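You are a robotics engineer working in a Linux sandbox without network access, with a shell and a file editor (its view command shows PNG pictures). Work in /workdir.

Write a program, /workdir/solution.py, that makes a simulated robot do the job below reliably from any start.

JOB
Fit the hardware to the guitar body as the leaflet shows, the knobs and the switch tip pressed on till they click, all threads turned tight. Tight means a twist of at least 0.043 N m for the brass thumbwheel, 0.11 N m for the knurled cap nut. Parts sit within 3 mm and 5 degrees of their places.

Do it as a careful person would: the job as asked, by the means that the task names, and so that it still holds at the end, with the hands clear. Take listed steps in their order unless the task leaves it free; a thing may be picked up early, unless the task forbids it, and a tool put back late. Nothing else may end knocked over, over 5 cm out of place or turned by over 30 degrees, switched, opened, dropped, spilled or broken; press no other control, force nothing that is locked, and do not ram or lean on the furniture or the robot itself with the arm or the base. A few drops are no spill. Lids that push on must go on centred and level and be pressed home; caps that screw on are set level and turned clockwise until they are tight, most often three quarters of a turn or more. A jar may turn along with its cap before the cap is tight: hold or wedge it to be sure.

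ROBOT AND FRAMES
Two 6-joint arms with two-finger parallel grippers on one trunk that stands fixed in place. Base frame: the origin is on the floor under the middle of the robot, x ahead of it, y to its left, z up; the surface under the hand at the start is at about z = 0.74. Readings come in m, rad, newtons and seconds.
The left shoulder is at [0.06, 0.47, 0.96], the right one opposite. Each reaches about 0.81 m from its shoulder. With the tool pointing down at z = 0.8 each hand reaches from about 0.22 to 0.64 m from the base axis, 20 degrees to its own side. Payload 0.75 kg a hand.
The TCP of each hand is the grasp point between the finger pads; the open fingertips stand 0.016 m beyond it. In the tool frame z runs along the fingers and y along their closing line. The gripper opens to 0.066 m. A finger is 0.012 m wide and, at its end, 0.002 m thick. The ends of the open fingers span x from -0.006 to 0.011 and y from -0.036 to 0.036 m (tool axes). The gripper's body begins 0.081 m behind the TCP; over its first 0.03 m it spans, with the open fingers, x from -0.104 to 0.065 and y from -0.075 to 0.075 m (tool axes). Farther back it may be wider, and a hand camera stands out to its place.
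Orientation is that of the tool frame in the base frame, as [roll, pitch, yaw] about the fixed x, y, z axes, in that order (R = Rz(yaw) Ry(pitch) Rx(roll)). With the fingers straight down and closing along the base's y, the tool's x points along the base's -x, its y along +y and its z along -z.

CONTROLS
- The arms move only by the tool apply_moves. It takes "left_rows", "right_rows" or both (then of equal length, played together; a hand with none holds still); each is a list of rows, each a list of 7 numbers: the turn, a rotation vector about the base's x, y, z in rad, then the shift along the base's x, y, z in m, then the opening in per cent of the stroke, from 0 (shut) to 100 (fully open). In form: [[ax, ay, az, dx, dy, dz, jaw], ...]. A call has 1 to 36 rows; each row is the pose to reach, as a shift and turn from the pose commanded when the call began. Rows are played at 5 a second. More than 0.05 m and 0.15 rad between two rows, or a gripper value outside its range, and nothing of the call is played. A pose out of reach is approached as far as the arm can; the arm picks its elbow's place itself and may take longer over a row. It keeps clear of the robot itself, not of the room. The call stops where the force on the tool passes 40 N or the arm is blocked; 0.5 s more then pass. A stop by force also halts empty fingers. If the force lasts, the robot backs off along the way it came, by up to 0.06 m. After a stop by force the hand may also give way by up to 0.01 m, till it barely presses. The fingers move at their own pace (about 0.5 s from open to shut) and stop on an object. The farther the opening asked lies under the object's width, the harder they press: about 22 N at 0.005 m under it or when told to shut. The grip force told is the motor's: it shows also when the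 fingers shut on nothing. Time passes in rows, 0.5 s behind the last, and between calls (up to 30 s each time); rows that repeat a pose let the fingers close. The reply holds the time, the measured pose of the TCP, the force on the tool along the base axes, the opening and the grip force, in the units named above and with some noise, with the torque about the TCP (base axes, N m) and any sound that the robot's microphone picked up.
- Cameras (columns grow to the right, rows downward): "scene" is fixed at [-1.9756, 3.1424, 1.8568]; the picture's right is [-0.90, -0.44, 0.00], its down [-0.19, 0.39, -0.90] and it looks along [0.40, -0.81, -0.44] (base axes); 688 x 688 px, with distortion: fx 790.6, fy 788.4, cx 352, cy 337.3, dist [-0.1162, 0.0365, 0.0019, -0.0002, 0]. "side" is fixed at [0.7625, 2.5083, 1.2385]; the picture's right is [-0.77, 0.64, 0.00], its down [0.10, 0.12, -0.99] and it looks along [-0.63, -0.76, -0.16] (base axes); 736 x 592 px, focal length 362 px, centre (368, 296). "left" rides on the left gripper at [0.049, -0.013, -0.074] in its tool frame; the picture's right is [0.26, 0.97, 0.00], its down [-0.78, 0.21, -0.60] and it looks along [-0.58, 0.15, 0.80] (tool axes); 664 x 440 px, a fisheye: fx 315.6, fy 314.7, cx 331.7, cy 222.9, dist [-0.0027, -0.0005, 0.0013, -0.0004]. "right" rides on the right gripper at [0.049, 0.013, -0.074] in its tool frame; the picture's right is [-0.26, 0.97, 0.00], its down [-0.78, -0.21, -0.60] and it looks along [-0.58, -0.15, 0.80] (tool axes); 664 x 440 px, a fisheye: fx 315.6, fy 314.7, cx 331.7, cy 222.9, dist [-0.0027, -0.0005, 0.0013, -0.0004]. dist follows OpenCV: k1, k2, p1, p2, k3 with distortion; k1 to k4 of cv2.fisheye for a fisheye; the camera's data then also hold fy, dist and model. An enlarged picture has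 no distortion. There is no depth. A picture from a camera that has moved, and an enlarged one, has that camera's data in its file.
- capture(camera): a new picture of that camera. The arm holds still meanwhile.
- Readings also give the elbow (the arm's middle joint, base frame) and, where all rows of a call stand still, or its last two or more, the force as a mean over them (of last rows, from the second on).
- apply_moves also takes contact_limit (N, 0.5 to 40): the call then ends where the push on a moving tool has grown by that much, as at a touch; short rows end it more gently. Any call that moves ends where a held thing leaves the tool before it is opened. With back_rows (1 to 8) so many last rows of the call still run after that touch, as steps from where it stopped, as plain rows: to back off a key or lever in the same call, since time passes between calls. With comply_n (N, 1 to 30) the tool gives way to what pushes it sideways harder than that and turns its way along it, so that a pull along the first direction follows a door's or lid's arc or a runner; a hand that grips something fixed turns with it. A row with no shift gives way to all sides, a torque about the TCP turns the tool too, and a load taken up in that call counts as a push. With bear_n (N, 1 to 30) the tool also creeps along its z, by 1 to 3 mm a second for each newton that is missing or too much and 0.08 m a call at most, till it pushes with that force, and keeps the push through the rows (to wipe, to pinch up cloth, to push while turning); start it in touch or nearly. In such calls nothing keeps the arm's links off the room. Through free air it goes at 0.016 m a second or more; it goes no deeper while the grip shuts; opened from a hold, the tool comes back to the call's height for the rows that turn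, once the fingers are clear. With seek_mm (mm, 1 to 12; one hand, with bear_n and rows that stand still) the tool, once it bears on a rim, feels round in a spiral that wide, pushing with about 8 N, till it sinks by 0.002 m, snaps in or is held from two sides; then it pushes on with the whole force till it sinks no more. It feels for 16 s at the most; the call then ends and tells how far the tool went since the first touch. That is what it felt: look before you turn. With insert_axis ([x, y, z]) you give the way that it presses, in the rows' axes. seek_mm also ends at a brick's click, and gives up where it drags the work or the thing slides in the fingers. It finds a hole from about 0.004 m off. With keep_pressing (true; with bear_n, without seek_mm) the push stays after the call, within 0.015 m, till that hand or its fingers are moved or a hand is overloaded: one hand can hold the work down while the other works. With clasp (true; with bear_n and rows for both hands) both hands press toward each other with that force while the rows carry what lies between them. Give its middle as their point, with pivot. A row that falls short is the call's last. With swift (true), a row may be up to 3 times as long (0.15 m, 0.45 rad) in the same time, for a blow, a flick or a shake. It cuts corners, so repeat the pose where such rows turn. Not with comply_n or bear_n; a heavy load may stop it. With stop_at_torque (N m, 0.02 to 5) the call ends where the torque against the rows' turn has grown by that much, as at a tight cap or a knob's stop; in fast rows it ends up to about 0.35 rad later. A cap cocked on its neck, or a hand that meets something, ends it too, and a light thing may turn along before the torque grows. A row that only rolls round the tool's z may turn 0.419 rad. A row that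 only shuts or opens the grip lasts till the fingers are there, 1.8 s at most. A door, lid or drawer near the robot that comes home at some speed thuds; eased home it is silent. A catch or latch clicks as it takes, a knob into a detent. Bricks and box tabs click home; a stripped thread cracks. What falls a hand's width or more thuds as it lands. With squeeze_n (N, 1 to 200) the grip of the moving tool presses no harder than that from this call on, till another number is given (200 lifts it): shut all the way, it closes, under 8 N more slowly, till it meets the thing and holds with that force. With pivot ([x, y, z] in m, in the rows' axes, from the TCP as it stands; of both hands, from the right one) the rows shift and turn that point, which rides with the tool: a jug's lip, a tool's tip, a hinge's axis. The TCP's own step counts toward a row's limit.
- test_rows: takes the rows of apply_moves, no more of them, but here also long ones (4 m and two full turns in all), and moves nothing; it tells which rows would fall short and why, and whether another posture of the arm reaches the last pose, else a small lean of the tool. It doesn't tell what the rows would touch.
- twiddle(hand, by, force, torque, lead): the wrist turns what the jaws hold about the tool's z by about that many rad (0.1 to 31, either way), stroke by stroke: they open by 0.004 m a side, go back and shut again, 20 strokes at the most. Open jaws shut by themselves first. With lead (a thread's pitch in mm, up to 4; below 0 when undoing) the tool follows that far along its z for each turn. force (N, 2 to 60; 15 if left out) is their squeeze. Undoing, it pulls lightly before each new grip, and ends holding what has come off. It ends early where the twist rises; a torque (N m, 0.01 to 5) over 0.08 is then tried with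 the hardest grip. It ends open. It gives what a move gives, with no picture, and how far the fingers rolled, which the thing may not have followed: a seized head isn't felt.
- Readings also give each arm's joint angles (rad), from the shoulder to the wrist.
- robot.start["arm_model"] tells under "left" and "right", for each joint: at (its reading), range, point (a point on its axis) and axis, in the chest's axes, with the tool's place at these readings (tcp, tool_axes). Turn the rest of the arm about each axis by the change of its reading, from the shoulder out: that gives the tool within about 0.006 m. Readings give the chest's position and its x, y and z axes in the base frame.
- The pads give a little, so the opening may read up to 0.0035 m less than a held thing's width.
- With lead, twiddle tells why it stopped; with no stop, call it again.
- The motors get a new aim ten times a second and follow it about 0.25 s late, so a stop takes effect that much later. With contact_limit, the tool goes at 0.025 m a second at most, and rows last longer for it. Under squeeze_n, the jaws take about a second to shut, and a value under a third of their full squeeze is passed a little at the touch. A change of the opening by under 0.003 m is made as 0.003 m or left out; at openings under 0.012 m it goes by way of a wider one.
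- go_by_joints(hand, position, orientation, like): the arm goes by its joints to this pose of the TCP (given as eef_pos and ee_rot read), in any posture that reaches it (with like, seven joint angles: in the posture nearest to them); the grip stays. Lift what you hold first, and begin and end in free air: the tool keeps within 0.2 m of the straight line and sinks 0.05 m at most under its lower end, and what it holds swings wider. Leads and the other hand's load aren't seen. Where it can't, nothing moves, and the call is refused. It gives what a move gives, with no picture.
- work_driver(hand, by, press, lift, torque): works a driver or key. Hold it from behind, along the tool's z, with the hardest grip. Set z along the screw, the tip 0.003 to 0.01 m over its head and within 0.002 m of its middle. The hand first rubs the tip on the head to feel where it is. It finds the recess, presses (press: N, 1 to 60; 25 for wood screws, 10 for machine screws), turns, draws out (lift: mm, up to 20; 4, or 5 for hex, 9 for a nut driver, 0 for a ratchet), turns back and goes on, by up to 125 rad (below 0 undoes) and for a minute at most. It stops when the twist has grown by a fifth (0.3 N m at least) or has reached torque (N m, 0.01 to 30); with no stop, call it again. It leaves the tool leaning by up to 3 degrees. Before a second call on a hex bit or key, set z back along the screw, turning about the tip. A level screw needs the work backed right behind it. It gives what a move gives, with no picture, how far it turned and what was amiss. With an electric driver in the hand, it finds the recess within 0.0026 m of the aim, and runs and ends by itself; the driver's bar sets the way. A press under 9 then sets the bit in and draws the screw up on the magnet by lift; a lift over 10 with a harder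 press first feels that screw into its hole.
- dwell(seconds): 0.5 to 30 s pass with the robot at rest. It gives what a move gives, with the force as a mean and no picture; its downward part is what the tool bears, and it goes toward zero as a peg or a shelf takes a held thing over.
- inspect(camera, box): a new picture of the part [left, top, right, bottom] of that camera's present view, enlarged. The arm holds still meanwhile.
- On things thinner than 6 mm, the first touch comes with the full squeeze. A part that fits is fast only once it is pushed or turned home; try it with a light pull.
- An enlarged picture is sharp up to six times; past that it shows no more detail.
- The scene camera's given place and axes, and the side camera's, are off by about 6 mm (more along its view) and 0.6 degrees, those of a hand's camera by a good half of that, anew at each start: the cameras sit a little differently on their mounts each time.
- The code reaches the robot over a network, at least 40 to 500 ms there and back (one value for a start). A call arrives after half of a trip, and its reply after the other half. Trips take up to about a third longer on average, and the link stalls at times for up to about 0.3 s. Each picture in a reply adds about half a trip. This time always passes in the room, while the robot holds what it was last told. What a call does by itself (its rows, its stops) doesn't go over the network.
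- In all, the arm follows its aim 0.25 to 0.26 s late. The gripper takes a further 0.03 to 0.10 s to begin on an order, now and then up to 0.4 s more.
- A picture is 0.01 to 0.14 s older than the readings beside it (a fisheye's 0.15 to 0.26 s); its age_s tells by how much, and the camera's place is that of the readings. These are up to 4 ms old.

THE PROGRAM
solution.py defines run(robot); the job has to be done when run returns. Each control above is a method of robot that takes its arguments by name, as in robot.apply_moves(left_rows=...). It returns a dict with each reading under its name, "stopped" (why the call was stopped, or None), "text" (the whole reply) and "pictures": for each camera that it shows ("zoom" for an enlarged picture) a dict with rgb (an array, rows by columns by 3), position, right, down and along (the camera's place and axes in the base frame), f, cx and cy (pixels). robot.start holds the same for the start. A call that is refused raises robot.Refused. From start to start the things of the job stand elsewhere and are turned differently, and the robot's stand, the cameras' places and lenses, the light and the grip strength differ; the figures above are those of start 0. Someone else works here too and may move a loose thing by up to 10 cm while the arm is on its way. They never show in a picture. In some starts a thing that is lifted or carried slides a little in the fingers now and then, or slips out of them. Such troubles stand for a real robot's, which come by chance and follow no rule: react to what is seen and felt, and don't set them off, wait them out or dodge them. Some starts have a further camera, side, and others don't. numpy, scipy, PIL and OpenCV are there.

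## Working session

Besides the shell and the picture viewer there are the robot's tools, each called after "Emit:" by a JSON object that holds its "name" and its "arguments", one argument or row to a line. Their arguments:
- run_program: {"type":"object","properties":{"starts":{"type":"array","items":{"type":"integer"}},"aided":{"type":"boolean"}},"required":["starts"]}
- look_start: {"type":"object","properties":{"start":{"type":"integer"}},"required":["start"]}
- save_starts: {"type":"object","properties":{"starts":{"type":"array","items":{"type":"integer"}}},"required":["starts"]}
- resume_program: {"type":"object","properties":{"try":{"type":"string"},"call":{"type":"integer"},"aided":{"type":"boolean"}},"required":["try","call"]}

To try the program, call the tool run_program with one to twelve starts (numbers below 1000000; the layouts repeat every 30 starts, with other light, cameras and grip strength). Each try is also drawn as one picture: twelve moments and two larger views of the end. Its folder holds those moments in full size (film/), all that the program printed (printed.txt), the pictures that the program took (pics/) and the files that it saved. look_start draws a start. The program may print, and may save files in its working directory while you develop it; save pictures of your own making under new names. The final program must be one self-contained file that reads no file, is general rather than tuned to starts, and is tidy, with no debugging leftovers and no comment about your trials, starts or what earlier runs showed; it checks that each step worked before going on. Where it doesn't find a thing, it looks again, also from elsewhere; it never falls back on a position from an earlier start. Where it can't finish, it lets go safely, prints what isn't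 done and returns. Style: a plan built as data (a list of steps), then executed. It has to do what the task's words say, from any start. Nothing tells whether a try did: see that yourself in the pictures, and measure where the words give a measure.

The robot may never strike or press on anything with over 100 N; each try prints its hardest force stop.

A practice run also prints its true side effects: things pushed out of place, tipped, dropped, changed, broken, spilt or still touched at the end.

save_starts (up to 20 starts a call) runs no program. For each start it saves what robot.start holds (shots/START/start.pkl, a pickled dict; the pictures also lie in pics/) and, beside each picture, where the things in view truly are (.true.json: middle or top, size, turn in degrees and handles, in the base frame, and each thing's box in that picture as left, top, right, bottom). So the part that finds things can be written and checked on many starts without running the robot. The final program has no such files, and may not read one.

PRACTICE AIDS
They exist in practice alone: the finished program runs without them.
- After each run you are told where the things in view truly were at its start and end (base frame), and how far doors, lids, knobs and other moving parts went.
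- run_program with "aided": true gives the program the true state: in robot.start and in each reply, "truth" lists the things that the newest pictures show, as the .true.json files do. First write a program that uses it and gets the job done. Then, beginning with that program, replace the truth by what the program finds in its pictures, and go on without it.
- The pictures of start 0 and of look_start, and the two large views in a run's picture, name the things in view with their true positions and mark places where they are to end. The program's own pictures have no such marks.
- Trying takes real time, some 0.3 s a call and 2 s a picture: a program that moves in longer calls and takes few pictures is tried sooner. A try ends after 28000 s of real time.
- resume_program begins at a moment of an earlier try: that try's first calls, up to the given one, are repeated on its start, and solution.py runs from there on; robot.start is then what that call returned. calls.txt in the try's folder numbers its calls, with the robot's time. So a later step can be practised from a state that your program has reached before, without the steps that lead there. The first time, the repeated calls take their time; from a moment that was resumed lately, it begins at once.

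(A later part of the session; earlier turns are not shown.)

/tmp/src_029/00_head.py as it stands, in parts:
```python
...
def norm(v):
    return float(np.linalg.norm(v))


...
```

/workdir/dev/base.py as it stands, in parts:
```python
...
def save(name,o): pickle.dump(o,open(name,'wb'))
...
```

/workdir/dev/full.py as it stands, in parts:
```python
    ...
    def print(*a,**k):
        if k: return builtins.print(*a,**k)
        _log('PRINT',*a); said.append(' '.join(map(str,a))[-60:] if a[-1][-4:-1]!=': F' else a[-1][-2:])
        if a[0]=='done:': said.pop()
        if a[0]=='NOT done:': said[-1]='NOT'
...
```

Emit:
{"name": "run_program", "arguments": {
  "starts": [306,307,308,310,311,312,313,314,316,319,320,321]
}}

```text
start 306: the program ran to its end; ended at 916 s after 573 calls; force stops 0; side effects: none; picture: runs/029_start306/film.png
truly, at the start (base frame, m): cream pickup middle [0.484, 0.281, 0.753], turned -18.0 degrees; black pickup middle [0.653, 0.301, 0.753], turned -157.0 degrees; bridge middle [0.603, 0.403, 0.747], turned 120.0 degrees; stop tailpiece middle [0.403, 0.41, 0.747], turned -93.0 degrees; brass thumbwheel middle [0.448, -0.288, 0.759], turned 101.0 degrees; brass thumbwheel middle [0.457, -0.332, 0.759], turned 101.0 degrees; knurled cap nut middle [0.633, -0.406, 0.747], turned -20.0 degrees; knurled cap nut middle [0.605, -0.297, 0.747], turned 167.0 degrees; control knob middle [0.639, -0.348, 0.748], turned -32.0 degrees; control knob middle [0.381, -0.302, 0.748], turned -154.0 degrees; switch tip middle [0.692, -0.259, 0.748], turned 103.0 degrees; peg board middle [0.487, -0.326, 0.75], turned -79.0 degrees; guitar body middle [0.568, -0.014, 0.773], turned -90.0 degrees
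truly, at the end (base frame, m): cream pickup middle [0.435, 0.046, 0.781], turned 55.0 degrees; black pickup middle [0.387, -0.024, 0.781], turned -124.0 degrees; bridge middle [0.36, -0.064, 0.797], turned 56.0 degrees; stop tailpiece middle [0.334, -0.101, 0.794], turned -125.0 degrees; brass thumbwheel middle [0.39, -0.085, 0.787], turned 61.0 degrees; brass thumbwheel middle [0.329, -0.042, 0.787], turned 140.0 degrees; knurled cap nut middle [0.367, -0.125, 0.805], turned 177.0 degrees; knurled cap nut middle [0.3, -0.078, 0.805], turned -14.0 degrees; control knob middle [0.242, -0.065, 0.794], turned 67.0 degrees; control knob middle [0.269, -0.005, 0.794], turned -115.0 degrees; switch tip middle [0.32, 0.034, 0.804], turned -141.0 degrees; peg board middle [0.486, -0.326, 0.75], turned -79.0 degrees; pole piece middle [0.225, 0.673, 0.758], turned 90.0 degrees; pole piece middle [0.225, 0.701, 0.758], turned 90.0 degrees; wound coil middle [0.31, 0.705, 0.747], turned -86.0 degrees; pickup cover middle [0.4, 0.7, 0.752], turned -93.0 degrees
done: look over the table
done: bring the guitar body within reach
done: thumbwheel onto the near post
done: thumbwheel onto the far post
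done: bridge onto the posts
done: tailpiece onto the studs
done: cap nut onto the near stud
done: cap nut onto the far stud
done: cream pickup into the neck cavity
done: black pickup into the bridge cavity
done: knob onto the first shaft
done: knob onto the second shaft
done: switch tip onto the lever

start 307: the program ran to its end; ended at 1164 s after 726 calls; force stops 0; side effects: none; picture: runs/029_start307/film.png
truly, at the start (base frame, m): cream pickup middle [0.416, 0.196, 0.753], turned -3.0 degrees; black pickup middle [0.551, 0.209, 0.753], turned -163.0 degrees; bridge middle [0.415, 0.336, 0.747], turned -168.0 degrees; stop tailpiece middle [0.629, 0.237, 0.747], turned -18.0 degrees; brass thumbwheel middle [0.6, -0.403, 0.759], turned 102.0 degrees; brass thumbwheel middle [0.61, -0.447, 0.759], turned 102.0 degrees; knurled cap nut middle [0.5, -0.295, 0.747], turned -111.0 degrees; knurled cap nut middle [0.622, -0.327, 0.747], turned -88.0 degrees; control knob middle [0.375, -0.315, 0.748], turned 155.0 degrees; control knob middle [0.412, -0.256, 0.748], turned 67.0 degrees; switch tip middle [0.543, -0.439, 0.745], turned -45.0 degrees; guitar body middle [0.618, -0.064, 0.773], turned -90.0 degrees; peg board middle [0.639, -0.441, 0.75], turned -78.0 degrees
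truly, at the end (base frame, m): cream pickup middle [0.452, 0.02, 0.781], turned 45.0 degrees; black pickup middle [0.393, -0.039, 0.781], turned -135.0 degrees; bridge middle [0.359, -0.074, 0.797], turned 45.0 degrees; stop tailpiece middle [0.326, -0.106, 0.794], turned 45.0 degrees; brass thumbwheel middle [0.385, -0.1, 0.787], turned 135.0 degrees; brass thumbwheel middle [0.332, -0.048, 0.787], turned 160.0 degrees; knurled cap nut middle [0.297, -0.077, 0.805], turned 62.0 degrees; knurled cap nut middle [0.355, -0.135, 0.805], turned 83.0 degrees; control knob middle [0.279, 0.0, 0.794], turned -176.0 degrees; control knob middle [0.243, -0.054, 0.794], turned 92.0 degrees; switch tip middle [0.337, 0.029, 0.805], turned 11.0 degrees; pole piece middle [0.275, 0.623, 0.758], turned 90.0 degrees; drilled block middle [0.275, 0.665, 0.747], turned -90.0 degrees; wound coil middle [0.36, 0.655, 0.747], turned -86.0 degrees; pickup cover middle [0.45, 0.65, 0.752], turned -93.0 degrees; peg board middle [0.638, -0.441, 0.75], turned -78.0 degrees
done: look over the table
done: bring the guitar body within reach
done: thumbwheel onto the near post
done: thumbwheel onto the far post
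done: bridge onto the posts
done: tailpiece onto the studs
done: cap nut onto the near stud
done: cap nut onto the far stud
done: cream pickup into the neck cavity
done: black pickup into the bridge cavity
done: knob onto the first shaft
done: knob onto the second shaft
done: switch tip onto the lever

start 308: the program ran to its end; ended at 1440 s after 826 calls; force stops 0; side effects: none; picture: runs/029_start308/film.png
truly, at the start (base frame, m): cream pickup middle [0.537, 0.254, 0.753], turned -48.0 degrees; black pickup middle [0.479, 0.46, 0.753], turned 166.0 degrees; bridge middle [0.309, 0.16, 0.747], turned -89.0 degrees; stop tailpiece middle [0.729, 0.357, 0.747], turned -168.0 degrees; brass thumbwheel middle [0.464, -0.308, 0.759], turned 103.0 degrees; brass thumbwheel middle [0.474, -0.352, 0.759], turned 103.0 degrees; knurled cap nut middle [0.457, -0.456, 0.747], turned -156.0 degrees; knurled cap nut middle [0.427, -0.345, 0.749], turned 122.0 degrees; control knob middle [0.389, -0.221, 0.748], turned -113.0 degrees; control knob middle [0.697, -0.322, 0.748], turned -12.0 degrees; switch tip middle [0.649, -0.446, 0.748], turned -152.0 degrees; peg board middle [0.503, -0.346, 0.75], turned -77.0 degrees; guitar body middle [0.568, -0.014, 0.773], turned -90.0 degrees
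truly, at the end (base frame, m): cream pickup middle [0.429, 0.041, 0.781], turned -127.0 degrees; black pickup middle [0.379, -0.026, 0.781], turned 53.0 degrees; bridge middle [0.351, -0.065, 0.797], turned -127.0 degrees; stop tailpiece middle [0.323, -0.101, 0.794], turned -127.0 degrees; brass thumbwheel middle [0.38, -0.087, 0.787], turned 73.0 degrees; brass thumbwheel middle [0.321, -0.043, 0.787], turned 153.0 degrees; knurled cap nut middle [0.356, -0.126, 0.805], turned 36.0 degrees; knurled cap nut middle [0.29, -0.077, 0.805], turned -139.0 degrees; control knob middle [0.262, -0.003, 0.794], turned -112.0 degrees; control knob middle [0.233, -0.062, 0.794], turned 28.0 degrees; switch tip middle [0.315, 0.034, 0.804], turned -80.0 degrees; peg board middle [0.502, -0.346, 0.75], turned -77.0 degrees; pole piece middle [0.225, 0.673, 0.758], turned 90.0 degrees; pole piece middle [0.225, 0.701, 0.758], turned 90.0 degrees; wound coil middle [0.31, 0.705, 0.747], turned -86.0 degrees; pickup cover middle [0.4, 0.7, 0.752], turned -93.0 degrees
done: look over the table
done: bring the guitar body within reach
done: thumbwheel onto the near post
done: thumbwheel onto the far post
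done: bridge onto the posts
done: tailpiece onto the studs
done: cap nut onto the near stud
done: cap nut onto the far stud
done: cream pickup into the neck cavity
black pickup into the bridge cavity: the black pickup slipped out of the fingers
black pickup into the bridge cavity: the black pickup slipped out of the fingers
done: black pickup into the bridge cavity
done: knob onto the first shaft
done: knob onto the second shaft
done: switch tip onto the lever

start 310: the program ran to its end; ended at 1109 s after 691 calls; force stops 0; side effects: none; picture: runs/029_start310/film.png
truly, at the start (base frame, m): cream pickup middle [0.353, 0.121, 0.753], turned 176.0 degrees; black pickup middle [0.477, 0.247, 0.753], turned -63.0 degrees; bridge middle [0.516, 0.383, 0.747], turned -74.0 degrees; stop tailpiece middle [0.607, 0.316, 0.747], turned 177.0 degrees; brass thumbwheel middle [0.509, -0.28, 0.759], turned 86.0 degrees; brass thumbwheel middle [0.505, -0.325, 0.759], turned 86.0 degrees; knurled cap nut middle [0.538, -0.417, 0.749], turned -91.0 degrees; knurled cap nut middle [0.654, -0.342, 0.747], turned -142.0 degrees; control knob middle [0.694, -0.39, 0.748], turned -127.0 degrees; control knob middle [0.296, -0.421, 0.748], turned 179.0 degrees; switch tip middle [0.623, -0.387, 0.745], turned -158.0 degrees; peg board middle [0.535, -0.327, 0.75], turned -94.0 degrees; guitar body middle [0.568, -0.014, 0.773], turned -90.0 degrees
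truly, at the end (base frame, m): cream pickup middle [0.424, 0.044, 0.781], turned -126.0 degrees; black pickup middle [0.375, -0.025, 0.781], turned -126.0 degrees; bridge middle [0.347, -0.064, 0.797], turned -126.0 degrees; stop tailpiece middle [0.32, -0.101, 0.794], turned -126.0 degrees; brass thumbwheel middle [0.377, -0.085, 0.787], turned 109.0 degrees; brass thumbwheel middle [0.317, -0.042, 0.787], turned 138.0 degrees; knurled cap nut middle [0.287, -0.077, 0.805], turned 153.0 degrees; knurled cap nut middle [0.353, -0.125, 0.805], turned 180.0 degrees; control knob middle [0.229, -0.063, 0.794], turned -90.0 degrees; control knob middle [0.257, -0.004, 0.794], turned -127.0 degrees; switch tip middle [0.309, 0.035, 0.805], turned -26.0 degrees; peg board middle [0.535, -0.327, 0.75], turned -94.0 degrees; wound coil middle [0.31, 0.705, 0.747], turned -86.0 degrees; drilled block middle [0.225, 0.715, 0.747], turned -90.0 degrees; pickup cover middle [0.4, 0.7, 0.752], turned -93.0 degrees
done: look over the table
done: bring the guitar body within reach
done: thumbwheel onto the near post
done: thumbwheel onto the far post
done: bridge onto the posts
done: tailpiece onto the studs
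done: cap nut onto the near stud
done: cap nut onto the far stud
done: cream pickup into the neck cavity
done: black pickup into the bridge cavity
done: knob onto the first shaft
done: knob onto the second shaft
done: switch tip onto the lever

start 311: the program ran to its end; ended at 1155 s after 714 calls; force stops 0; side effects: none; picture: runs/029_start311/film.png
truly, at the start (base frame, m): cream pickup middle [0.319, 0.24, 0.753], turned 152.0 degrees; black pickup middle [0.499, 0.277, 0.753], turned 120.0 degrees; bridge middle [0.534, 0.419, 0.747], turned -29.0 degrees; stop tailpiece middle [0.436, 0.433, 0.747], turned -120.0 degrees; brass thumbwheel middle [0.502, -0.28, 0.759], turned 101.0 degrees; brass thumbwheel middle [0.51, -0.324, 0.759], turned 101.0 degrees; knurled cap nut middle [0.597, -0.429, 0.747], turned 121.0 degrees; knurled cap nut middle [0.367, -0.09, 0.747], turned -38.0 degrees; control knob middle [0.399, -0.263, 0.748], turned -162.0 degrees; control knob middle [0.514, -0.451, 0.748], turned -136.0 degrees; switch tip middle [0.726, -0.268, 0.748], turned 4.0 degrees; peg board middle [0.54, -0.318, 0.75], turned -79.0 degrees; guitar body middle [0.568, -0.014, 0.773], turned -90.0 degrees
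truly, at the end (base frame, m): cream pickup middle [0.433, 0.041, 0.781], turned -125.0 degrees; black pickup middle [0.385, -0.027, 0.781], turned 55.0 degrees; bridge middle [0.357, -0.066, 0.797], turned -125.0 degrees; stop tailpiece middle [0.33, -0.103, 0.794], turned -126.0 degrees; brass thumbwheel middle [0.387, -0.087, 0.787], turned 126.0 degrees; brass thumbwheel middle [0.327, -0.045, 0.787], turned 86.0 degrees; knurled cap nut middle [0.363, -0.127, 0.805], turned -40.0 degrees; knurled cap nut middle [0.297, -0.08, 0.805], turned 118.0 degrees; control knob middle [0.266, -0.007, 0.794], turned -120.0 degrees; control knob middle [0.239, -0.066, 0.794], turned -68.0 degrees; switch tip middle [0.319, 0.032, 0.804], turned 55.0 degrees; pole piece middle [0.225, 0.673, 0.758], turned 90.0 degrees; peg board middle [0.539, -0.316, 0.75], turned -79.0 degrees; pole piece middle [0.225, 0.701, 0.758], turned 90.0 degrees; wound coil middle [0.31, 0.705, 0.747], turned -86.0 degrees; pickup cover middle [0.4, 0.7, 0.752], turned -93.0 degrees
done: look over the table
done: bring the guitar body within reach
thumbwheel onto the near post: the thumbwheel slipped out of the fingers
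done: thumbwheel onto the near post
done: thumbwheel onto the far post
done: bridge onto the posts
tailpiece onto the studs: the tailpiece slipped out of the fingers
done: tailpiece onto the studs
done: cap nut onto the near stud
done: cap nut onto the far stud
done: cream pickup into the neck cavity
done: black pickup into the bridge cavity
done: knob onto the first shaft
done: knob onto the second shaft
done: switch tip onto the lever

start 312: the program ran to its end; ended at 1073 s after 610 calls; force stops 0; side effects: none; picture: runs/029_start312/film.png
truly, at the start (base frame, m): cream pickup middle [0.387, 0.299, 0.753], turned 71.0 degrees; black pickup middle [0.524, 0.461, 0.753], turned -126.0 degrees; bridge middle [0.533, 0.351, 0.747], turned 49.0 degrees; stop tailpiece middle [0.622, 0.231, 0.747], turned -85.0 degrees; brass thumbwheel middle [0.508, -0.277, 0.759], turned 84.0 degrees; brass thumbwheel middle [0.503, -0.322, 0.759], turned 84.0 degrees; knurled cap nut middle [0.39, -0.235, 0.747], turned -16.0 degrees; knurled cap nut middle [0.402, -0.401, 0.747], turned 179.0 degrees; control knob middle [0.303, -0.339, 0.748], turned 77.0 degrees; control knob middle [0.766, -0.378, 0.748], turned -100.0 degrees; switch tip middle [0.715, -0.25, 0.748], turned 58.0 degrees; guitar body middle [0.568, -0.014, 0.773], turned -90.0 degrees; peg board middle [0.533, -0.325, 0.75], turned -96.0 degrees
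truly, at the end (base frame, m): cream pickup middle [0.427, 0.039, 0.781], turned 55.0 degrees; black pickup middle [0.379, -0.03, 0.781], turned -125.0 degrees; bridge middle [0.352, -0.07, 0.797], turned 55.0 degrees; stop tailpiece middle [0.325, -0.107, 0.794], turned -125.0 degrees; brass thumbwheel middle [0.382, -0.091, 0.787], turned 95.0 degrees; brass thumbwheel middle [0.321, -0.048, 0.787], turned 111.0 degrees; knurled cap nut middle [0.359, -0.131, 0.805], turned 149.0 degrees; knurled cap nut middle [0.292, -0.084, 0.805], turned 3.0 degrees; control knob middle [0.261, -0.011, 0.794], turned 119.0 degrees; control knob middle [0.234, -0.07, 0.794], turned -50.0 degrees; switch tip middle [0.313, 0.028, 0.804], turned 110.0 degrees; pole piece middle [0.225, 0.673, 0.758], turned 90.0 degrees; peg board middle [0.533, -0.326, 0.75], turned -96.0 degrees; pole piece middle [0.225, 0.701, 0.758], turned 90.0 degrees; wound coil middle [0.31, 0.705, 0.747], turned -86.0 degrees; pickup cover middle [0.4, 0.7, 0.752], turned -93.0 degrees
done: look over the table
done: bring the guitar body within reach
done: thumbwheel onto the near post
done: thumbwheel onto the far post
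done: bridge onto the posts
done: tailpiece onto the studs
done: cap nut onto the near stud
done: cap nut onto the far stud
done: cream pickup into the neck cavity
done: black pickup into the bridge cavity
done: knob onto the first shaft
done: knob onto the second shaft
done: switch tip onto the lever

start 313: the program ran to its end; ended at 1109 s after 603 calls; force stops 0; side effects: none; picture: runs/029_start313/film.png
truly, at the start (base frame, m): cream pickup middle [0.551, 0.268, 0.753], turned 104.0 degrees; black pickup middle [0.438, 0.323, 0.753], turned 93.0 degrees; bridge middle [0.697, 0.28, 0.747], turned -6.0 degrees; stop tailpiece middle [0.573, 0.418, 0.747], turned -165.0 degrees; brass thumbwheel middle [0.495, -0.303, 0.759], turned 95.0 degrees; brass thumbwheel middle [0.498, -0.348, 0.759], turned 95.0 degrees; knurled cap nut middle [0.399, -0.329, 0.747], turned 173.0 degrees; knurled cap nut middle [0.362, -0.187, 0.747], turned 110.0 degrees; control knob middle [0.665, -0.336, 0.748], turned 150.0 degrees; control knob middle [0.673, -0.408, 0.748], turned -16.0 degrees; switch tip middle [0.425, -0.268, 0.748], turned -125.0 degrees; peg board middle [0.528, -0.345, 0.75], turned -85.0 degrees; guitar body middle [0.568, -0.014, 0.773], turned -90.0 degrees
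truly, at the end (base frame, m): cream pickup middle [0.433, 0.045, 0.781], turned 56.0 degrees; black pickup middle [0.386, -0.025, 0.781], turned 56.0 degrees; bridge middle [0.359, -0.065, 0.797], turned 56.0 degrees; stop tailpiece middle [0.334, -0.103, 0.794], turned -124.0 degrees; brass thumbwheel middle [0.39, -0.085, 0.787], turned 136.0 degrees; brass thumbwheel middle [0.328, -0.044, 0.787], turned 78.0 degrees; knurled cap nut middle [0.367, -0.125, 0.805], turned -61.0 degrees; knurled cap nut middle [0.299, -0.08, 0.805], turned -99.0 degrees; control knob middle [0.241, -0.067, 0.794], turned -154.0 degrees; control knob middle [0.267, -0.007, 0.794], turned 55.0 degrees; switch tip middle [0.318, 0.033, 0.804], turned -84.0 degrees; peg board middle [0.527, -0.346, 0.75], turned -85.0 degrees; pole piece middle [0.225, 0.673, 0.758], turned 90.0 degrees; pole piece middle [0.225, 0.701, 0.758], turned 90.0 degrees; wound coil middle [0.31, 0.705, 0.747], turned -86.0 degrees; pickup cover middle [0.4, 0.7, 0.752], turned -93.0 degrees
done: look over the table
done: bring the guitar body within reach
done: thumbwheel onto the near post
done: thumbwheel onto the far post
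done: bridge onto the posts
done: tailpiece onto the studs
done: cap nut onto the near stud
done: cap nut onto the far stud
done: cream pickup into the neck cavity
done: black pickup into the bridge cavity
done: knob onto the first shaft
done: knob onto the second shaft
done: switch tip onto the lever

start 314: the program ran to its end; ended at 998 s after 614 calls; force stops 0; side effects: none; picture: runs/029_start314/film.png
truly, at the start (base frame, m): cream pickup middle [0.567, 0.406, 0.753], turned 138.0 degrees; black pickup middle [0.551, 0.278, 0.753], turned -167.0 degrees; bridge middle [0.423, 0.272, 0.747], turned 4.0 degrees; stop tailpiece middle [0.63, 0.262, 0.747], turned 172.0 degrees; brass thumbwheel middle [0.468, -0.31, 0.759], turned 100.0 degrees; brass thumbwheel middle [0.476, -0.355, 0.759], turned 100.0 degrees; knurled cap nut middle [0.379, -0.047, 0.747], turned -164.0 degrees; knurled cap nut middle [0.397, -0.417, 0.747], turned -40.0 degrees; control knob middle [0.388, -0.117, 0.748], turned 30.0 degrees; control knob middle [0.402, -0.371, 0.748], turned 104.0 degrees; switch tip middle [0.509, -0.262, 0.748], turned 112.0 degrees; guitar body middle [0.568, -0.014, 0.773], turned -90.0 degrees; peg board middle [0.506, -0.349, 0.75], turned -80.0 degrees
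truly, at the end (base frame, m): cream pickup middle [0.426, 0.05, 0.781], turned 54.0 degrees; black pickup middle [0.377, -0.018, 0.781], turned -126.0 degrees; bridge middle [0.349, -0.057, 0.797], turned 54.0 degrees; stop tailpiece middle [0.322, -0.095, 0.794], turned -126.0 degrees; brass thumbwheel middle [0.379, -0.079, 0.787], turned 86.0 degrees; brass thumbwheel middle [0.319, -0.036, 0.787], turned 142.0 degrees; knurled cap nut middle [0.289, -0.071, 0.805], turned -29.0 degrees; knurled cap nut middle [0.355, -0.119, 0.805], turned 144.0 degrees; control knob middle [0.231, -0.056, 0.794], turned 62.0 degrees; control knob middle [0.259, 0.003, 0.794], turned 156.0 degrees; switch tip middle [0.312, 0.041, 0.804], turned 92.0 degrees; peg board middle [0.505, -0.35, 0.75], turned -79.0 degrees; pole piece middle [0.225, 0.673, 0.758], turned 90.0 degrees; pole piece middle [0.225, 0.701, 0.758], turned 90.0 degrees; wound coil middle [0.31, 0.705, 0.747], turned -86.0 degrees; drilled block middle [0.225, 0.715, 0.747], turned -90.0 degrees
done: look over the table
done: bring the guitar body within reach
done: thumbwheel onto the near post
done: thumbwheel onto the far post
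done: bridge onto the posts
done: tailpiece onto the studs
done: cap nut onto the near stud
done: cap nut onto the far stud
done: cream pickup into the neck cavity
done: black pickup into the bridge cavity
done: knob onto the first shaft
done: knob onto the second shaft
done: switch tip onto the lever

start 316: the program ran to its end; ended at 1042 s after 649 calls; force stops 0; side effects: none; picture: runs/029_start316/film.png
truly, at the start (base frame, m): cream pickup middle [0.399, 0.306, 0.753], turned -10.0 degrees; black pickup middle [0.352, -0.029, 0.753], turned -170.0 degrees; bridge middle [0.473, 0.441, 0.747], turned 162.0 degrees; stop tailpiece middle [0.706, 0.306, 0.747], turned -128.0 degrees; brass thumbwheel middle [0.461, -0.291, 0.759], turned 88.0 degrees; brass thumbwheel middle [0.459, -0.336, 0.759], turned 88.0 degrees; knurled cap nut middle [0.647, -0.245, 0.747], turned 110.0 degrees; control knob middle [0.625, -0.247, 0.748], turned -88.0 degrees; control knob middle [0.452, -0.471, 0.748], turned -15.0 degrees; peg board middle [0.489, -0.337, 0.75], turned -92.0 degrees; guitar body middle [0.568, -0.014, 0.773], turned -90.0 degrees
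truly, at the end (base frame, m): cream pickup middle [0.435, 0.039, 0.781], turned 56.0 degrees; black pickup middle [0.388, -0.03, 0.781], turned -124.0 degrees; bridge middle [0.362, -0.071, 0.797], turned -124.0 degrees; stop tailpiece middle [0.336, -0.11, 0.794], turned -124.0 degrees; brass thumbwheel middle [0.393, -0.092, 0.787], turned 114.0 degrees; brass thumbwheel middle [0.331, -0.05, 0.787], turned 85.0 degrees; knurled cap nut middle [0.371, -0.132, 0.805], turned -60.0 degrees; knurled cap nut middle [0.302, -0.087, 0.805], turned -18.0 degrees; control knob middle [0.27, -0.014, 0.794], turned -66.0 degrees; control knob middle [0.244, -0.074, 0.794], turned 43.0 degrees; switch tip middle [0.321, 0.026, 0.805], turned 36.0 degrees; peg board middle [0.489, -0.337, 0.75], turned -92.0 degrees; pole piece middle [0.225, 0.673, 0.758], turned 90.0 degrees; pole piece middle [0.225, 0.701, 0.758], turned 90.0 degrees; wound coil middle [0.31, 0.705, 0.747], turned -86.0 degrees; pickup cover middle [0.4, 0.7, 0.752], turned -93.0 degrees
done: look over the table
bring the guitar body within reach: the black pickup slipped out of the fingers
done: bring the guitar body within reach
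done: thumbwheel onto the near post
done: thumbwheel onto the far post
done: bridge onto the posts
done: tailpiece onto the studs
done: cap nut onto the near stud
done: cap nut onto the far stud
done: cream pickup into the neck cavity
done: black pickup into the bridge cavity
done: knob onto the first shaft
done: knob onto the second shaft
done: switch tip onto the lever

start 319: the program ran to its end; ended at 1115 s after 710 calls; force stops 0; side effects: none; picture: runs/029_start319/film.png
truly, at the start (base frame, m): cream pickup middle [0.636, 0.387, 0.753], turned 38.0 degrees; black pickup middle [0.464, 0.281, 0.753], turned 22.0 degrees; bridge middle [0.3, 0.244, 0.747], turned -54.0 degrees; stop tailpiece middle [0.497, 0.414, 0.747], turned -59.0 degrees; brass thumbwheel middle [0.493, -0.271, 0.759], turned 74.0 degrees; brass thumbwheel middle [0.481, -0.314, 0.759], turned 74.0 degrees; knurled cap nut middle [0.585, -0.461, 0.747], turned 157.0 degrees; knurled cap nut middle [0.466, -0.438, 0.747], turned -30.0 degrees; control knob middle [0.386, -0.213, 0.748], turned -12.0 degrees; control knob middle [0.627, -0.338, 0.748], turned -14.0 degrees; switch tip middle [0.518, -0.481, 0.748], turned -73.0 degrees; peg board middle [0.51, -0.323, 0.75], turned -106.0 degrees; guitar body middle [0.568, -0.014, 0.773], turned -90.0 degrees
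truly, at the end (base frame, m): cream pickup middle [0.442, 0.042, 0.781], turned 57.0 degrees; black pickup middle [0.396, -0.028, 0.781], turned 56.0 degrees; bridge middle [0.37, -0.069, 0.797], turned -123.0 degrees; stop tailpiece middle [0.345, -0.107, 0.794], turned -124.0 degrees; brass thumbwheel middle [0.401, -0.089, 0.787], turned 43.0 degrees; brass thumbwheel middle [0.339, -0.048, 0.787], turned 55.0 degrees; knurled cap nut middle [0.379, -0.13, 0.805], turned -8.0 degrees; knurled cap nut middle [0.31, -0.085, 0.805], turned 167.0 degrees; control knob middle [0.277, -0.013, 0.794], turned -7.0 degrees; control knob middle [0.252, -0.073, 0.794], turned 29.0 degrees; switch tip middle [0.328, 0.028, 0.805], turned -19.0 degrees; peg board middle [0.509, -0.323, 0.75], turned -105.0 degrees; pole piece middle [0.225, 0.673, 0.758], turned 90.0 degrees; pole piece middle [0.225, 0.701, 0.758], turned 90.0 degrees; wound coil middle [0.31, 0.705, 0.747], turned -86.0 degrees; pickup cover middle [0.4, 0.7, 0.752], turned -93.0 degrees
done: look over the table
done: bring the guitar body within reach
done: thumbwheel onto the near post
done: thumbwheel onto the far post
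done: bridge onto the posts
done: tailpiece onto the studs
done: cap nut onto the near stud
done: cap nut onto the far stud
cream pickup into the neck cavity: the cream pickup slipped out of the fingers
done: cream pickup into the neck cavity
done: black pickup into the bridge cavity
done: knob onto the first shaft
done: knob onto the second shaft
done: switch tip onto the lever

start 320: the program ran to its end; ended at 1248 s after 710 calls; force stops 0; side effects: none; picture: runs/029_start320/film.png
truly, at the start (base frame, m): cream pickup middle [0.592, 0.429, 0.753], turned -121.0 degrees; black pickup middle [0.683, 0.222, 0.753], turned -70.0 degrees; bridge middle [0.715, 0.31, 0.747], turned -132.0 degrees; stop tailpiece middle [0.491, 0.245, 0.747], turned 166.0 degrees; brass thumbwheel middle [0.483, -0.369, 0.759], turned 104.0 degrees; brass thumbwheel middle [0.493, -0.413, 0.759], turned 104.0 degrees; knurled cap nut middle [0.486, -0.33, 0.747], turned -179.0 degrees; knurled cap nut middle [0.443, -0.37, 0.747], turned -112.0 degrees; control knob middle [0.77, -0.384, 0.748], turned -93.0 degrees; control knob middle [0.281, -0.197, 0.748], turned 104.0 degrees; switch tip middle [0.566, -0.312, 0.748], turned 119.0 degrees; guitar body middle [0.618, -0.064, 0.773], turned -90.0 degrees
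truly, at the end (base frame, m): cream pickup middle [0.446, 0.021, 0.781], turned -135.0 degrees; black pickup middle [0.387, -0.039, 0.781], turned -134.0 degrees; bridge middle [0.353, -0.074, 0.797], turned 46.0 degrees; stop tailpiece middle [0.321, -0.107, 0.794], turned -135.0 degrees; brass thumbwheel middle [0.327, -0.048, 0.787], turned 95.0 degrees; brass thumbwheel middle [0.38, -0.1, 0.787], turned 94.0 degrees; knurled cap nut middle [0.35, -0.136, 0.805], turned 88.0 degrees; knurled cap nut middle [0.292, -0.078, 0.805], turned 64.0 degrees; control knob middle [0.237, -0.056, 0.794], turned -98.0 degrees; control knob middle [0.273, -0.002, 0.794], turned 67.0 degrees; switch tip middle [0.331, 0.029, 0.804], turned 135.0 degrees; pole piece middle [0.275, 0.623, 0.758], turned 90.0 degrees; pole piece middle [0.275, 0.651, 0.758], turned 90.0 degrees; peg board middle [0.522, -0.406, 0.75], turned -76.0 degrees; drilled block middle [0.275, 0.665, 0.747], turned -90.0 degrees; wound coil middle [0.36, 0.655, 0.747], turned -86.0 degrees
done: look over the table
done: bring the guitar body within reach
done: thumbwheel onto the near post
done: thumbwheel onto the far post
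done: bridge onto the posts
done: tailpiece onto the studs
done: cap nut onto the near stud
done: cap nut onto the far stud
done: cream pickup into the neck cavity
done: black pickup into the bridge cavity
done: knob onto the first shaft
done: knob onto the second shaft
done: switch tip onto the lever

start 321: the program ran to its end; ended at 1287 s after 789 calls; force stops 0; side effects: none; picture: runs/029_start321/film.png
truly, at the start (base frame, m): cream pickup middle [0.583, 0.178, 0.753], turned -91.0 degrees; black pickup middle [0.385, 0.19, 0.753], turned 173.0 degrees; bridge middle [0.615, 0.278, 0.747], turned 92.0 degrees; stop tailpiece middle [0.594, 0.363, 0.747], turned 38.0 degrees; brass thumbwheel middle [0.492, -0.368, 0.759], turned 90.0 degrees; brass thumbwheel middle [0.492, -0.413, 0.759], turned 90.0 degrees; knurled cap nut middle [0.48, -0.498, 0.749], turned -84.0 degrees; knurled cap nut middle [0.539, -0.367, 0.76], turned 128.0 degrees; control knob middle [0.361, -0.178, 0.748], turned 98.0 degrees; control knob middle [0.638, -0.305, 0.748], turned 41.0 degrees; switch tip middle [0.615, -0.358, 0.748], turned 160.0 degrees; peg board middle [0.522, -0.413, 0.75], turned -90.0 degrees
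truly, at the end (base frame, m): cream pickup middle [0.45, 0.02, 0.781], turned -135.0 degrees; black pickup middle [0.393, -0.039, 0.781], turned -135.0 degrees; bridge middle [0.358, -0.074, 0.797], turned 45.0 degrees; stop tailpiece middle [0.325, -0.106, 0.794], turned 45.0 degrees; brass thumbwheel middle [0.384, -0.099, 0.787], turned 62.0 degrees; brass thumbwheel middle [0.332, -0.047, 0.787], turned 156.0 degrees; knurled cap nut middle [0.297, -0.077, 0.805], turned -21.0 degrees; knurled cap nut middle [0.355, -0.135, 0.805], turned -27.0 degrees; control knob middle [0.242, -0.054, 0.794], turned 118.0 degrees; control knob middle [0.279, 0.0, 0.794], turned 49.0 degrees; switch tip middle [0.337, 0.03, 0.804], turned -164.0 degrees; pole piece middle [0.275, 0.623, 0.758], turned 90.0 degrees; pole piece middle [0.275, 0.651, 0.758], turned 90.0 degrees; peg board middle [0.521, -0.413, 0.75], turned -89.0 degrees; drilled block middle [0.275, 0.665, 0.747], turned -90.0 degrees; wound coil middle [0.36, 0.655, 0.747], turned -86.0 degrees
done: look over the table
done: bring the guitar body within reach
done: thumbwheel onto the near post
done: thumbwheel onto the far post
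done: bridge onto the posts
done: tailpiece onto the studs
done: cap nut onto the near stud
done: cap nut onto the far stud
done: cream pickup into the neck cavity
black pickup into the bridge cavity: the black pickup slipped out of the fingers
done: black pickup into the bridge cavity
done: knob onto the first shaft
done: knob onto the second shaft
done: switch tip onto the lever
```

```bash
cd /workdir; cat t72.py; ls runs/029_start308 runs/029_start308/film; sed -n 1,3p runs/029_start308/calls.txt | cut -c1-300
```

```text
import pickle,glob,os,re
for d in sorted(glob.glob('runs/02[1-57]_*')):
    if not os.path.exists(d+'/log.pkl'): continue
    L=pickle.load(open(d+'/log.pkl','rb')); s=''; F=[]
    for name,kw,r in L:
        if name=='apply_moves' and 'stop_at_torque' in kw and 'stopped' in r:
            st=r['stopped'] or ''; slow=abs(kw['right_rows'][0][2])<.1; nut=kw['stop_at_torque']>.1
            c='T' if 'torque' in st else 'x' if 'left the' in st else '.' if not st else '?'
            if slow: c='(%s%s)'%(c,(re.findall(r'row (\d+)',st) or [''])[0])
            if nut and 'N' not in s: s+=' N '
            s+=c
            if r['right_gripper_width']>.01: F.append(r['right_finger_force'])
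    if F: print(d[5:],'%.0f'%(sum(F)/len(F)),s[:150])
runs/029_start308:
calls.txt
film
film.png
pics
printed.txt
solution.py

runs/029_start308/film:
00_0s.png
01_45s.png
02_89s.png
03_143s.png
04_209s.png
05_333s.png
06_475s.png
07_696s.png
08_815s.png
09_1010s.png
10_1181s.png
11_1440s.png
1 2.3 s go_by_joints
2 3.4 s apply_moves
3 3.6 s capture
```

View /workdir/runs/029_start308/film.png

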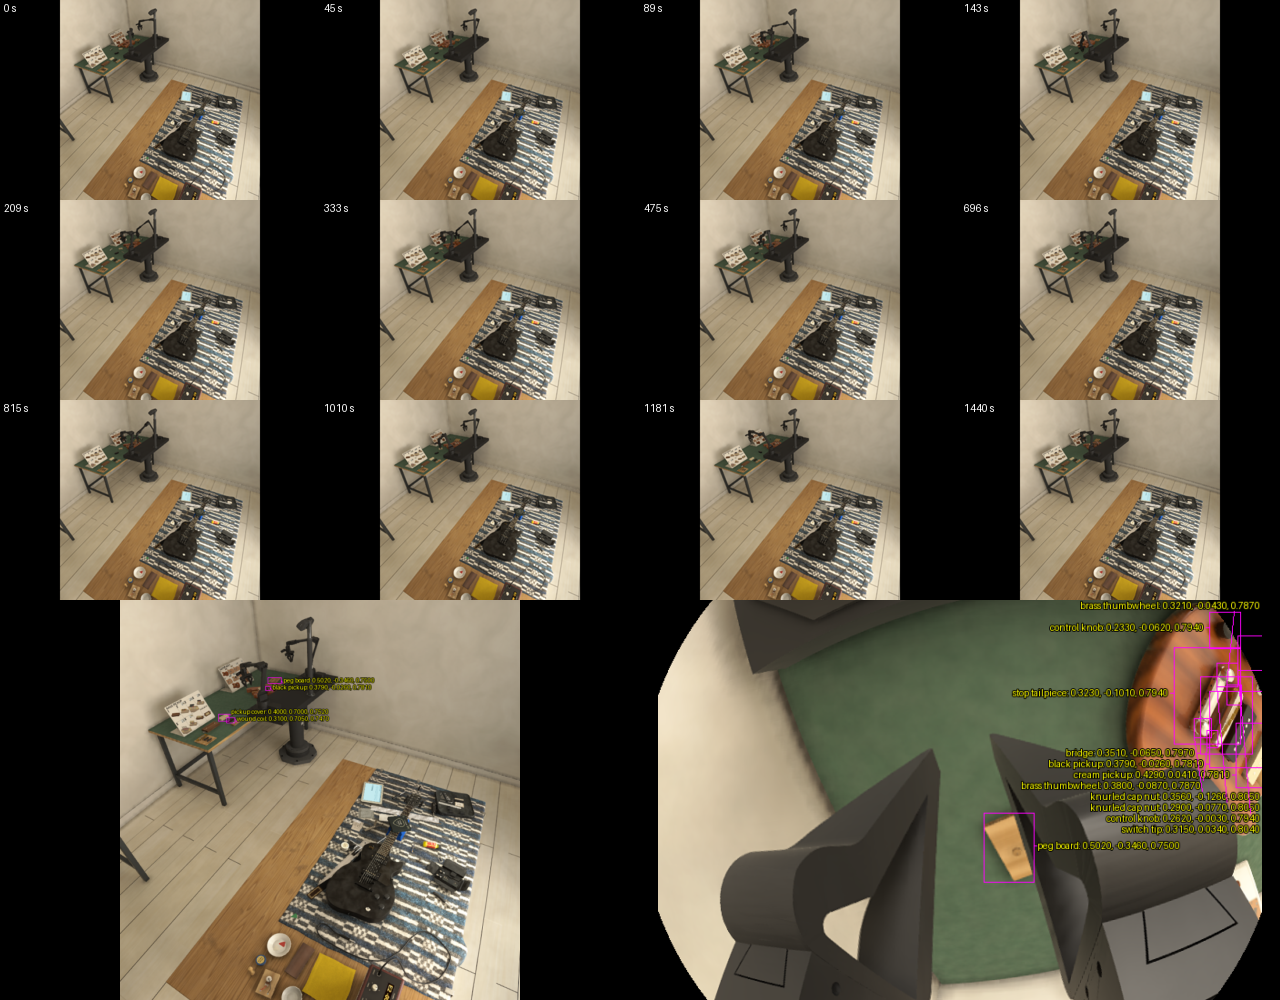

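```bash
cd /workdir; ls runs/029_start308/pics | tail -4; ls runs/029_start308/pics | wc -l; tail -12 runs/029_start308/calls.txt; grep -c . runs/029_start*/printed.txt; cat src/30_guitar.py | head -60
```

```text
873_zoom.json
873_zoom.png
874_zoom.json
874_zoom.png
304
814 1426.2 s apply_moves
815 1427.3 s apply_moves
816 1428.4 s apply_moves
817 1429.6 s apply_moves
818 1430.7 s apply_moves
819 1431.8 s apply_moves
820 1432.8 s apply_moves
821 1434.1 s apply_moves
822 1435.6 s apply_moves
823 1436.6 s go_by_joints
824 1437.8 s apply_moves
825 1440.0 s go_by_joints
runs/029_start306/printed.txt:13
runs/029_start307/printed.txt:13
runs/029_start308/printed.txt:15
runs/029_start310/printed.txt:13
runs/029_start311/printed.txt:15
runs/029_start312/printed.txt:13
runs/029_start313/printed.txt:13
runs/029_start314/printed.txt:13
runs/029_start316/printed.txt:14
runs/029_start319/printed.txt:14
runs/029_start320/printed.txt:13
runs/029_start321/printed.txt:14
# ---------------------------------------------------------------- the guitar body
# Its frame lies on the top face in the middle of the bridge pickup's cavity, y toward the neck.

BODY_HEIGHT = 42 * MM
BODY_OUTLINE = np.array([
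    (0, -190), (-40, -186), (-75, -176), (-105, -160), (-130, -134), (-144, -104), (-148, -75),
    (-145, -45), (-135, -15), (-120, 12), (-105, 40), (-100, 62), (-103, 85), (-111, 115),
    (-118, 145), (-116, 168), (-105, 183), (-88, 188), (-75, 175), (-66, 161), (-48, 159),
    (-29, 173), (28, 176), (45, 170), (62, 178), (72, 203), (85, 218), (103, 217), (118, 203),
    (126, 170), (122, 135), (110, 105), (99, 65), (101, 35), (118, 3), (135, -27), (146, -55),
    (147, -80), (140, -115), (125, -142), (100, -163), (60, -181), (30, -188)]) * MM
CAVITY_HALF = np.array([43.45, 17.95]) * MM
CAVITY_DEPTH = 14 * MM
CAVITIES = {"bridge cavity": np.array([0, 0, 0]) * MM, "neck cavity": np.array([0, 84, 0]) * MM}
POCKET_HALF, POCKET_START = 28 * MM, 114 * MM


@dataclass
class Pin:
    """An upright pin on the body: a base (flange or nut) with a shaft that ends in a small flat."""
    place: np.ndarray
    base_radius: float
    base_height: float
    radius: float
    height: float
    flat: float
    kind: str


def _pin(x, y, kind, *sizes):
    return Pin(np.array([x, y, 0]) * MM, *(np.array(sizes) * MM), kind)


PINS = {
    "near post": _pin(-37, -48, "screw", 4.92, 1.24, 2.5, 19.05, 1.47),
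    "far post": _pin(37, -48, "screw", 4.92, 1.24, 2.5, 19.05, 1.47),
    "near stud": _pin(-41, -94, "screw", 6.94, 4.73, 3.0, 24.05, 2.06),
    "far stud": _pin(41, -94, "screw", 6.94, 4.73, 3.0, 24.05, 2.06),
    "first shaft": _pin(-108, -52, "pot", 6.42, 2.78, 3.0, 14.0, 2.2),
    "second shaft": _pin(-96, -116, "pot", 6.42, 2.78, 3.0, 14.0, 2.2),
    "lever": _pin(-88, 10, "switch", 10.87, 0.82, 2.0, 23.1, 1.16),
}


def pin_solids(pin):
    """Convex pieces of a pin that can hide what lies behind them."""
    pieces = [(pin.radius, pin.base_height, pin.height)]
    if pin.kind == "switch":
        pieces += [(7 * MM, pin.base_height, 6 * MM), (5 * MM, pin.base_height, 14 * MM)]
    return [np.vstack([circle(pin.place + Z * z, radius, around(12)) for z in (low, high)])
            for radius, low, high in pieces]


def pin_edges(pin, eye):
    """The edges of a pin's base, and those of its shaft, seen from a place."""
    base, top = pin.place + Z * pin.base_height, pin.place + Z * pin.height
    away = np.arctan2(*(pin.place - eye)[1::-1])
    if pin.kind == "pot":
        corners = circle(base, pin.base_radius, around(6))
        foot = sum((line_edges(a, b, unit((a + b) / 2 - base), 2, BRIGHT, 0.3)
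```

```bash
cd /workdir; cat > t74.py <<'EOF'
import sys,glob
from PIL import Image, ImageDraw
run=sys.argv[1]
ds=sorted(glob.glob(f'runs/{run}_*'))
W,H=420,315
sheet=Image.new('RGB',(W*4,H*((len(ds)+3)//4)))
for i,d in enumerate(ds):
    ps=sorted(glob.glob(d+'/pics/*_zoom.png'),key=lambda p:int(p.split('/')[-1].split('_')[0]))
    ims=[Image.open(p).convert('RGB') for p in ps[-4:]]
    im=ims[-1]
    im.thumbnail((W,H)); ImageDraw.Draw(im).text((4,4),d[-3:],fill='yellow')
    sheet.paste(im,(W*(i%4),H*(i//4)))
sheet.save(f'pics/last_{run}.png')
EOF
python3 t74.py 029
cat > t75.py <<'EOF'
import numpy as np
# true end places of batch 029: cream, black, bridge, tailpiece, wheel x2, nut x2, knob x2, tip
E={306:[(435,46),(387,-24),(360,-64),(334,-101),(390,-85),(329,-42),(367,-125),(300,-78),(242,-65),(269,-5),(320,34)],
307:[(452,20),(393,-39),(359,-74),(326,-106),(385,-100),(332,-48),(297,-77),(355,-135),(279,0),(243,-54),(337,29)],
308:[(429,41),(379,-26),(351,-65),(323,-101),(380,-87),(321,-43),(356,-126),(290,-77),(262,-3),(233,-62),(315,34)],
310:[(424,44),(375,-25),(347,-64),(320,-101),(377,-85),(317,-42),(287,-77),(353,-125),(229,-63),(257,-4),(309,35)],
311:[(433,41),(385,-27),(357,-66),(330,-103),(387,-87),(327,-45),(363,-127),(297,-80),(266,-7),(239,-66),(319,32)],
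312:[(427,39),(379,-30),(352,-70),(325,-107),(382,-91),(321,-48),(359,-131),(292,-84),(261,-11),(234,-70),(313,28)],
313:[(433,45),(386,-25),(359,-65),(334,-103),(390,-85),(328,-44),(367,-125),(299,-80),(241,-67),(267,-7),(318,33)],
314:[(426,50),(377,-18),(349,-57),(322,-95),(379,-79),(319,-36),(289,-71),(355,-119),(231,-56),(259,3),(312,41)],
316:[(435,39),(388,-30),(362,-71),(336,-110),(393,-92),(331,-50),(371,-132),(302,-87),(270,-14),(244,-74),(321,26)],
319:[(442,42),(396,-28),(370,-69),(345,-107),(401,-89),(339,-48),(379,-130),(310,-85),(277,-13),(252,-73),(328,28)],
320:[(446,21),(387,-39),(353,-74),(321,-107),(327,-48),(380,-100),(350,-136),(292,-78),(237,-56),(273,-2),(331,29)],
321:[(450,20),(393,-39),(358,-74),(325,-106),(384,-99),(332,-47),(297,-77),(355,-135),(242,-54),(279,0),(337,30)]}
S=np.array([(0,84),(0,0),(0,-48),(0,-94),(-37,-48),(37,-48),(-41,-94),(41,-94),(-108,-52),(-96,-116),(-88,10)],float)
def check(E):
  for k,P in E.items():
    P=np.array(P,float)
    for a in (4,8):
        pass
    u=P[0]-P[3]; u/=np.linalg.norm(u); R=np.array([[u[1],-u[0]],u]); Q=(P-P[1])@R.T
    for a,key in((4,0),(6,0),(8,0)):
        if Q[a,key]>Q[a+1,key]: P[[a,a+1]]=P[[a+1,a]]
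    A=P-P.mean(0);B=S-S.mean(0);U,_,V=np.linalg.svd(A.T@B);r=np.linalg.norm(A@U@V-B,axis=1)
    print(k,'worst %.1f mm'%r.max())
if __name__=='__main__': check(E)
EOF
python3 t75.py
```

```text
306 worst 0.9 mm
307 worst 0.8 mm
308 worst 0.6 mm
310 worst 0.4 mm
311 worst 0.6 mm
312 worst 0.6 mm
313 worst 0.8 mm
314 worst 0.5 mm
316 worst 1.1 mm
319 worst 0.4 mm
320 worst 0.7 mm
321 worst 1.2 mm
```

View /workdir/pics/last_029.png

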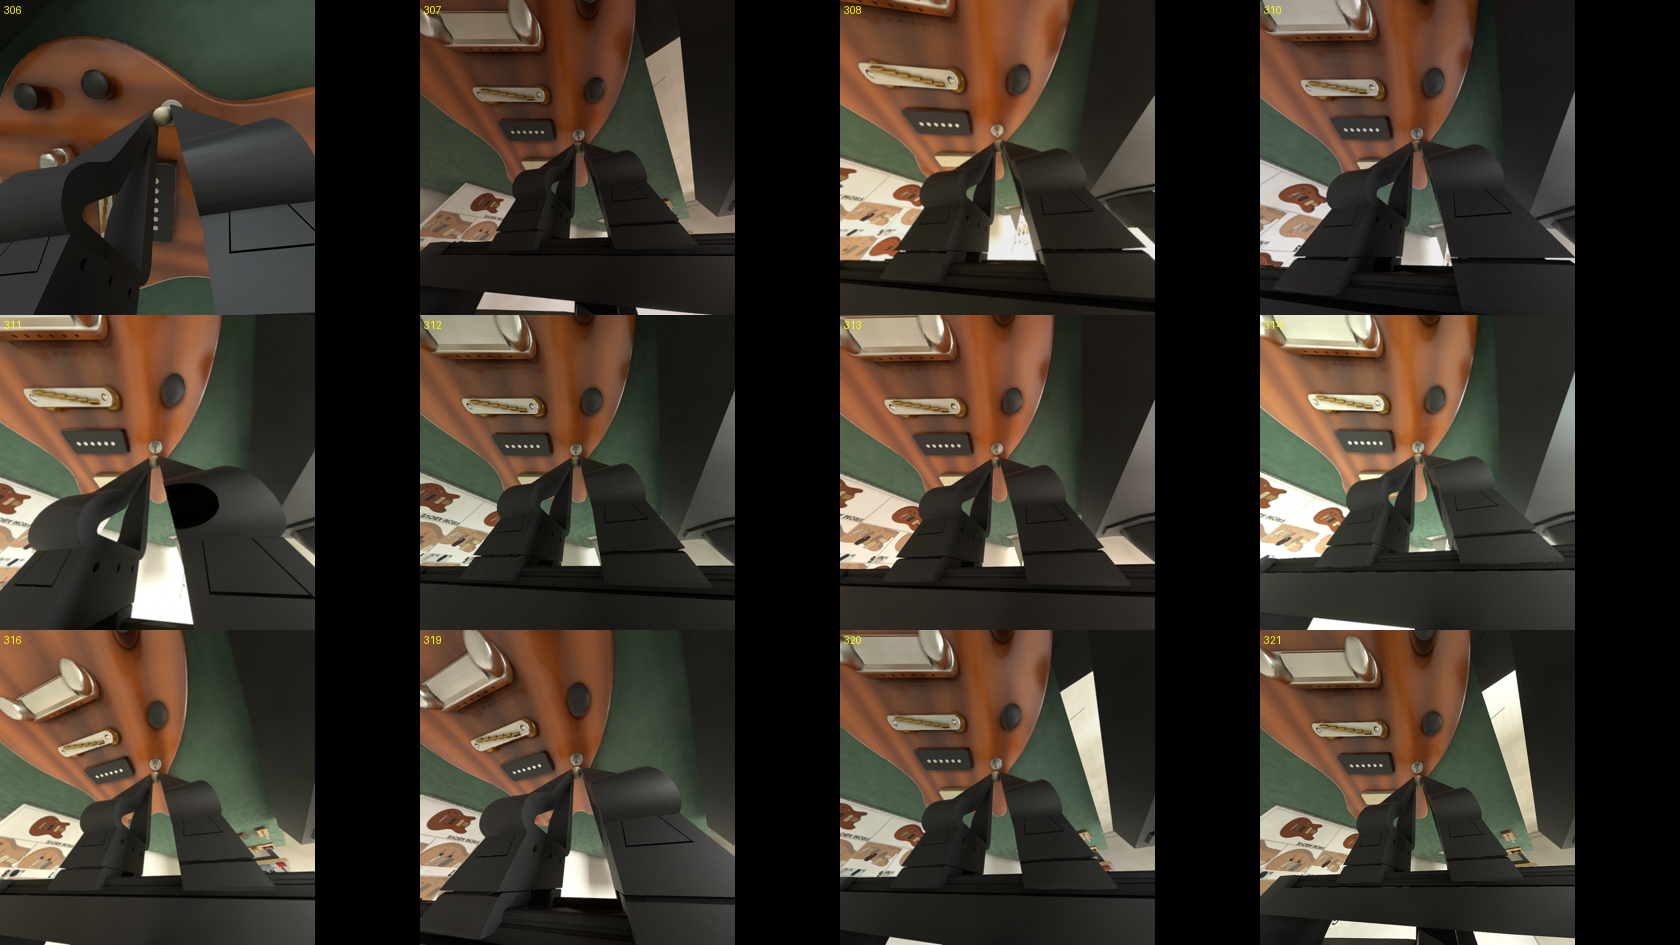

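```bash
cd /workdir; ls pics | grep -i "leaf" | head; ls -t pics | wc -l; ls runs | head -8; ls runs/001*/pics 2>/dev/null | head -40
```

```text
1
003_start1
004_start0
005_start0
006_start0
007_start0
007_start10
007_start2
007_start9
```

```bash
cd /workdir; ls -d runs/00[0-4]* ; ls /tmp/*.png 2>/dev/null | grep -i "leaf\|lf" | head; ls /tmp/*.png | wc -l; ls runs/003_start1/pics | head -30; ls runs/004_start0/pics | head -50
```

```text
runs/003_start1
runs/004_start0
19
000_left.json
000_left.png
000_right.json
000_right.png
000_scene.json
000_scene.png
000_side.json
000_side.png
000_left.json
000_left.png
000_right.json
000_right.png
000_scene.json
000_scene.png
000_side.json
000_side.png
003_right.json
003_right.png
005_zoom.json
005_zoom.png
007_right.json
007_right.png
008_zoom.json
008_zoom.png
```

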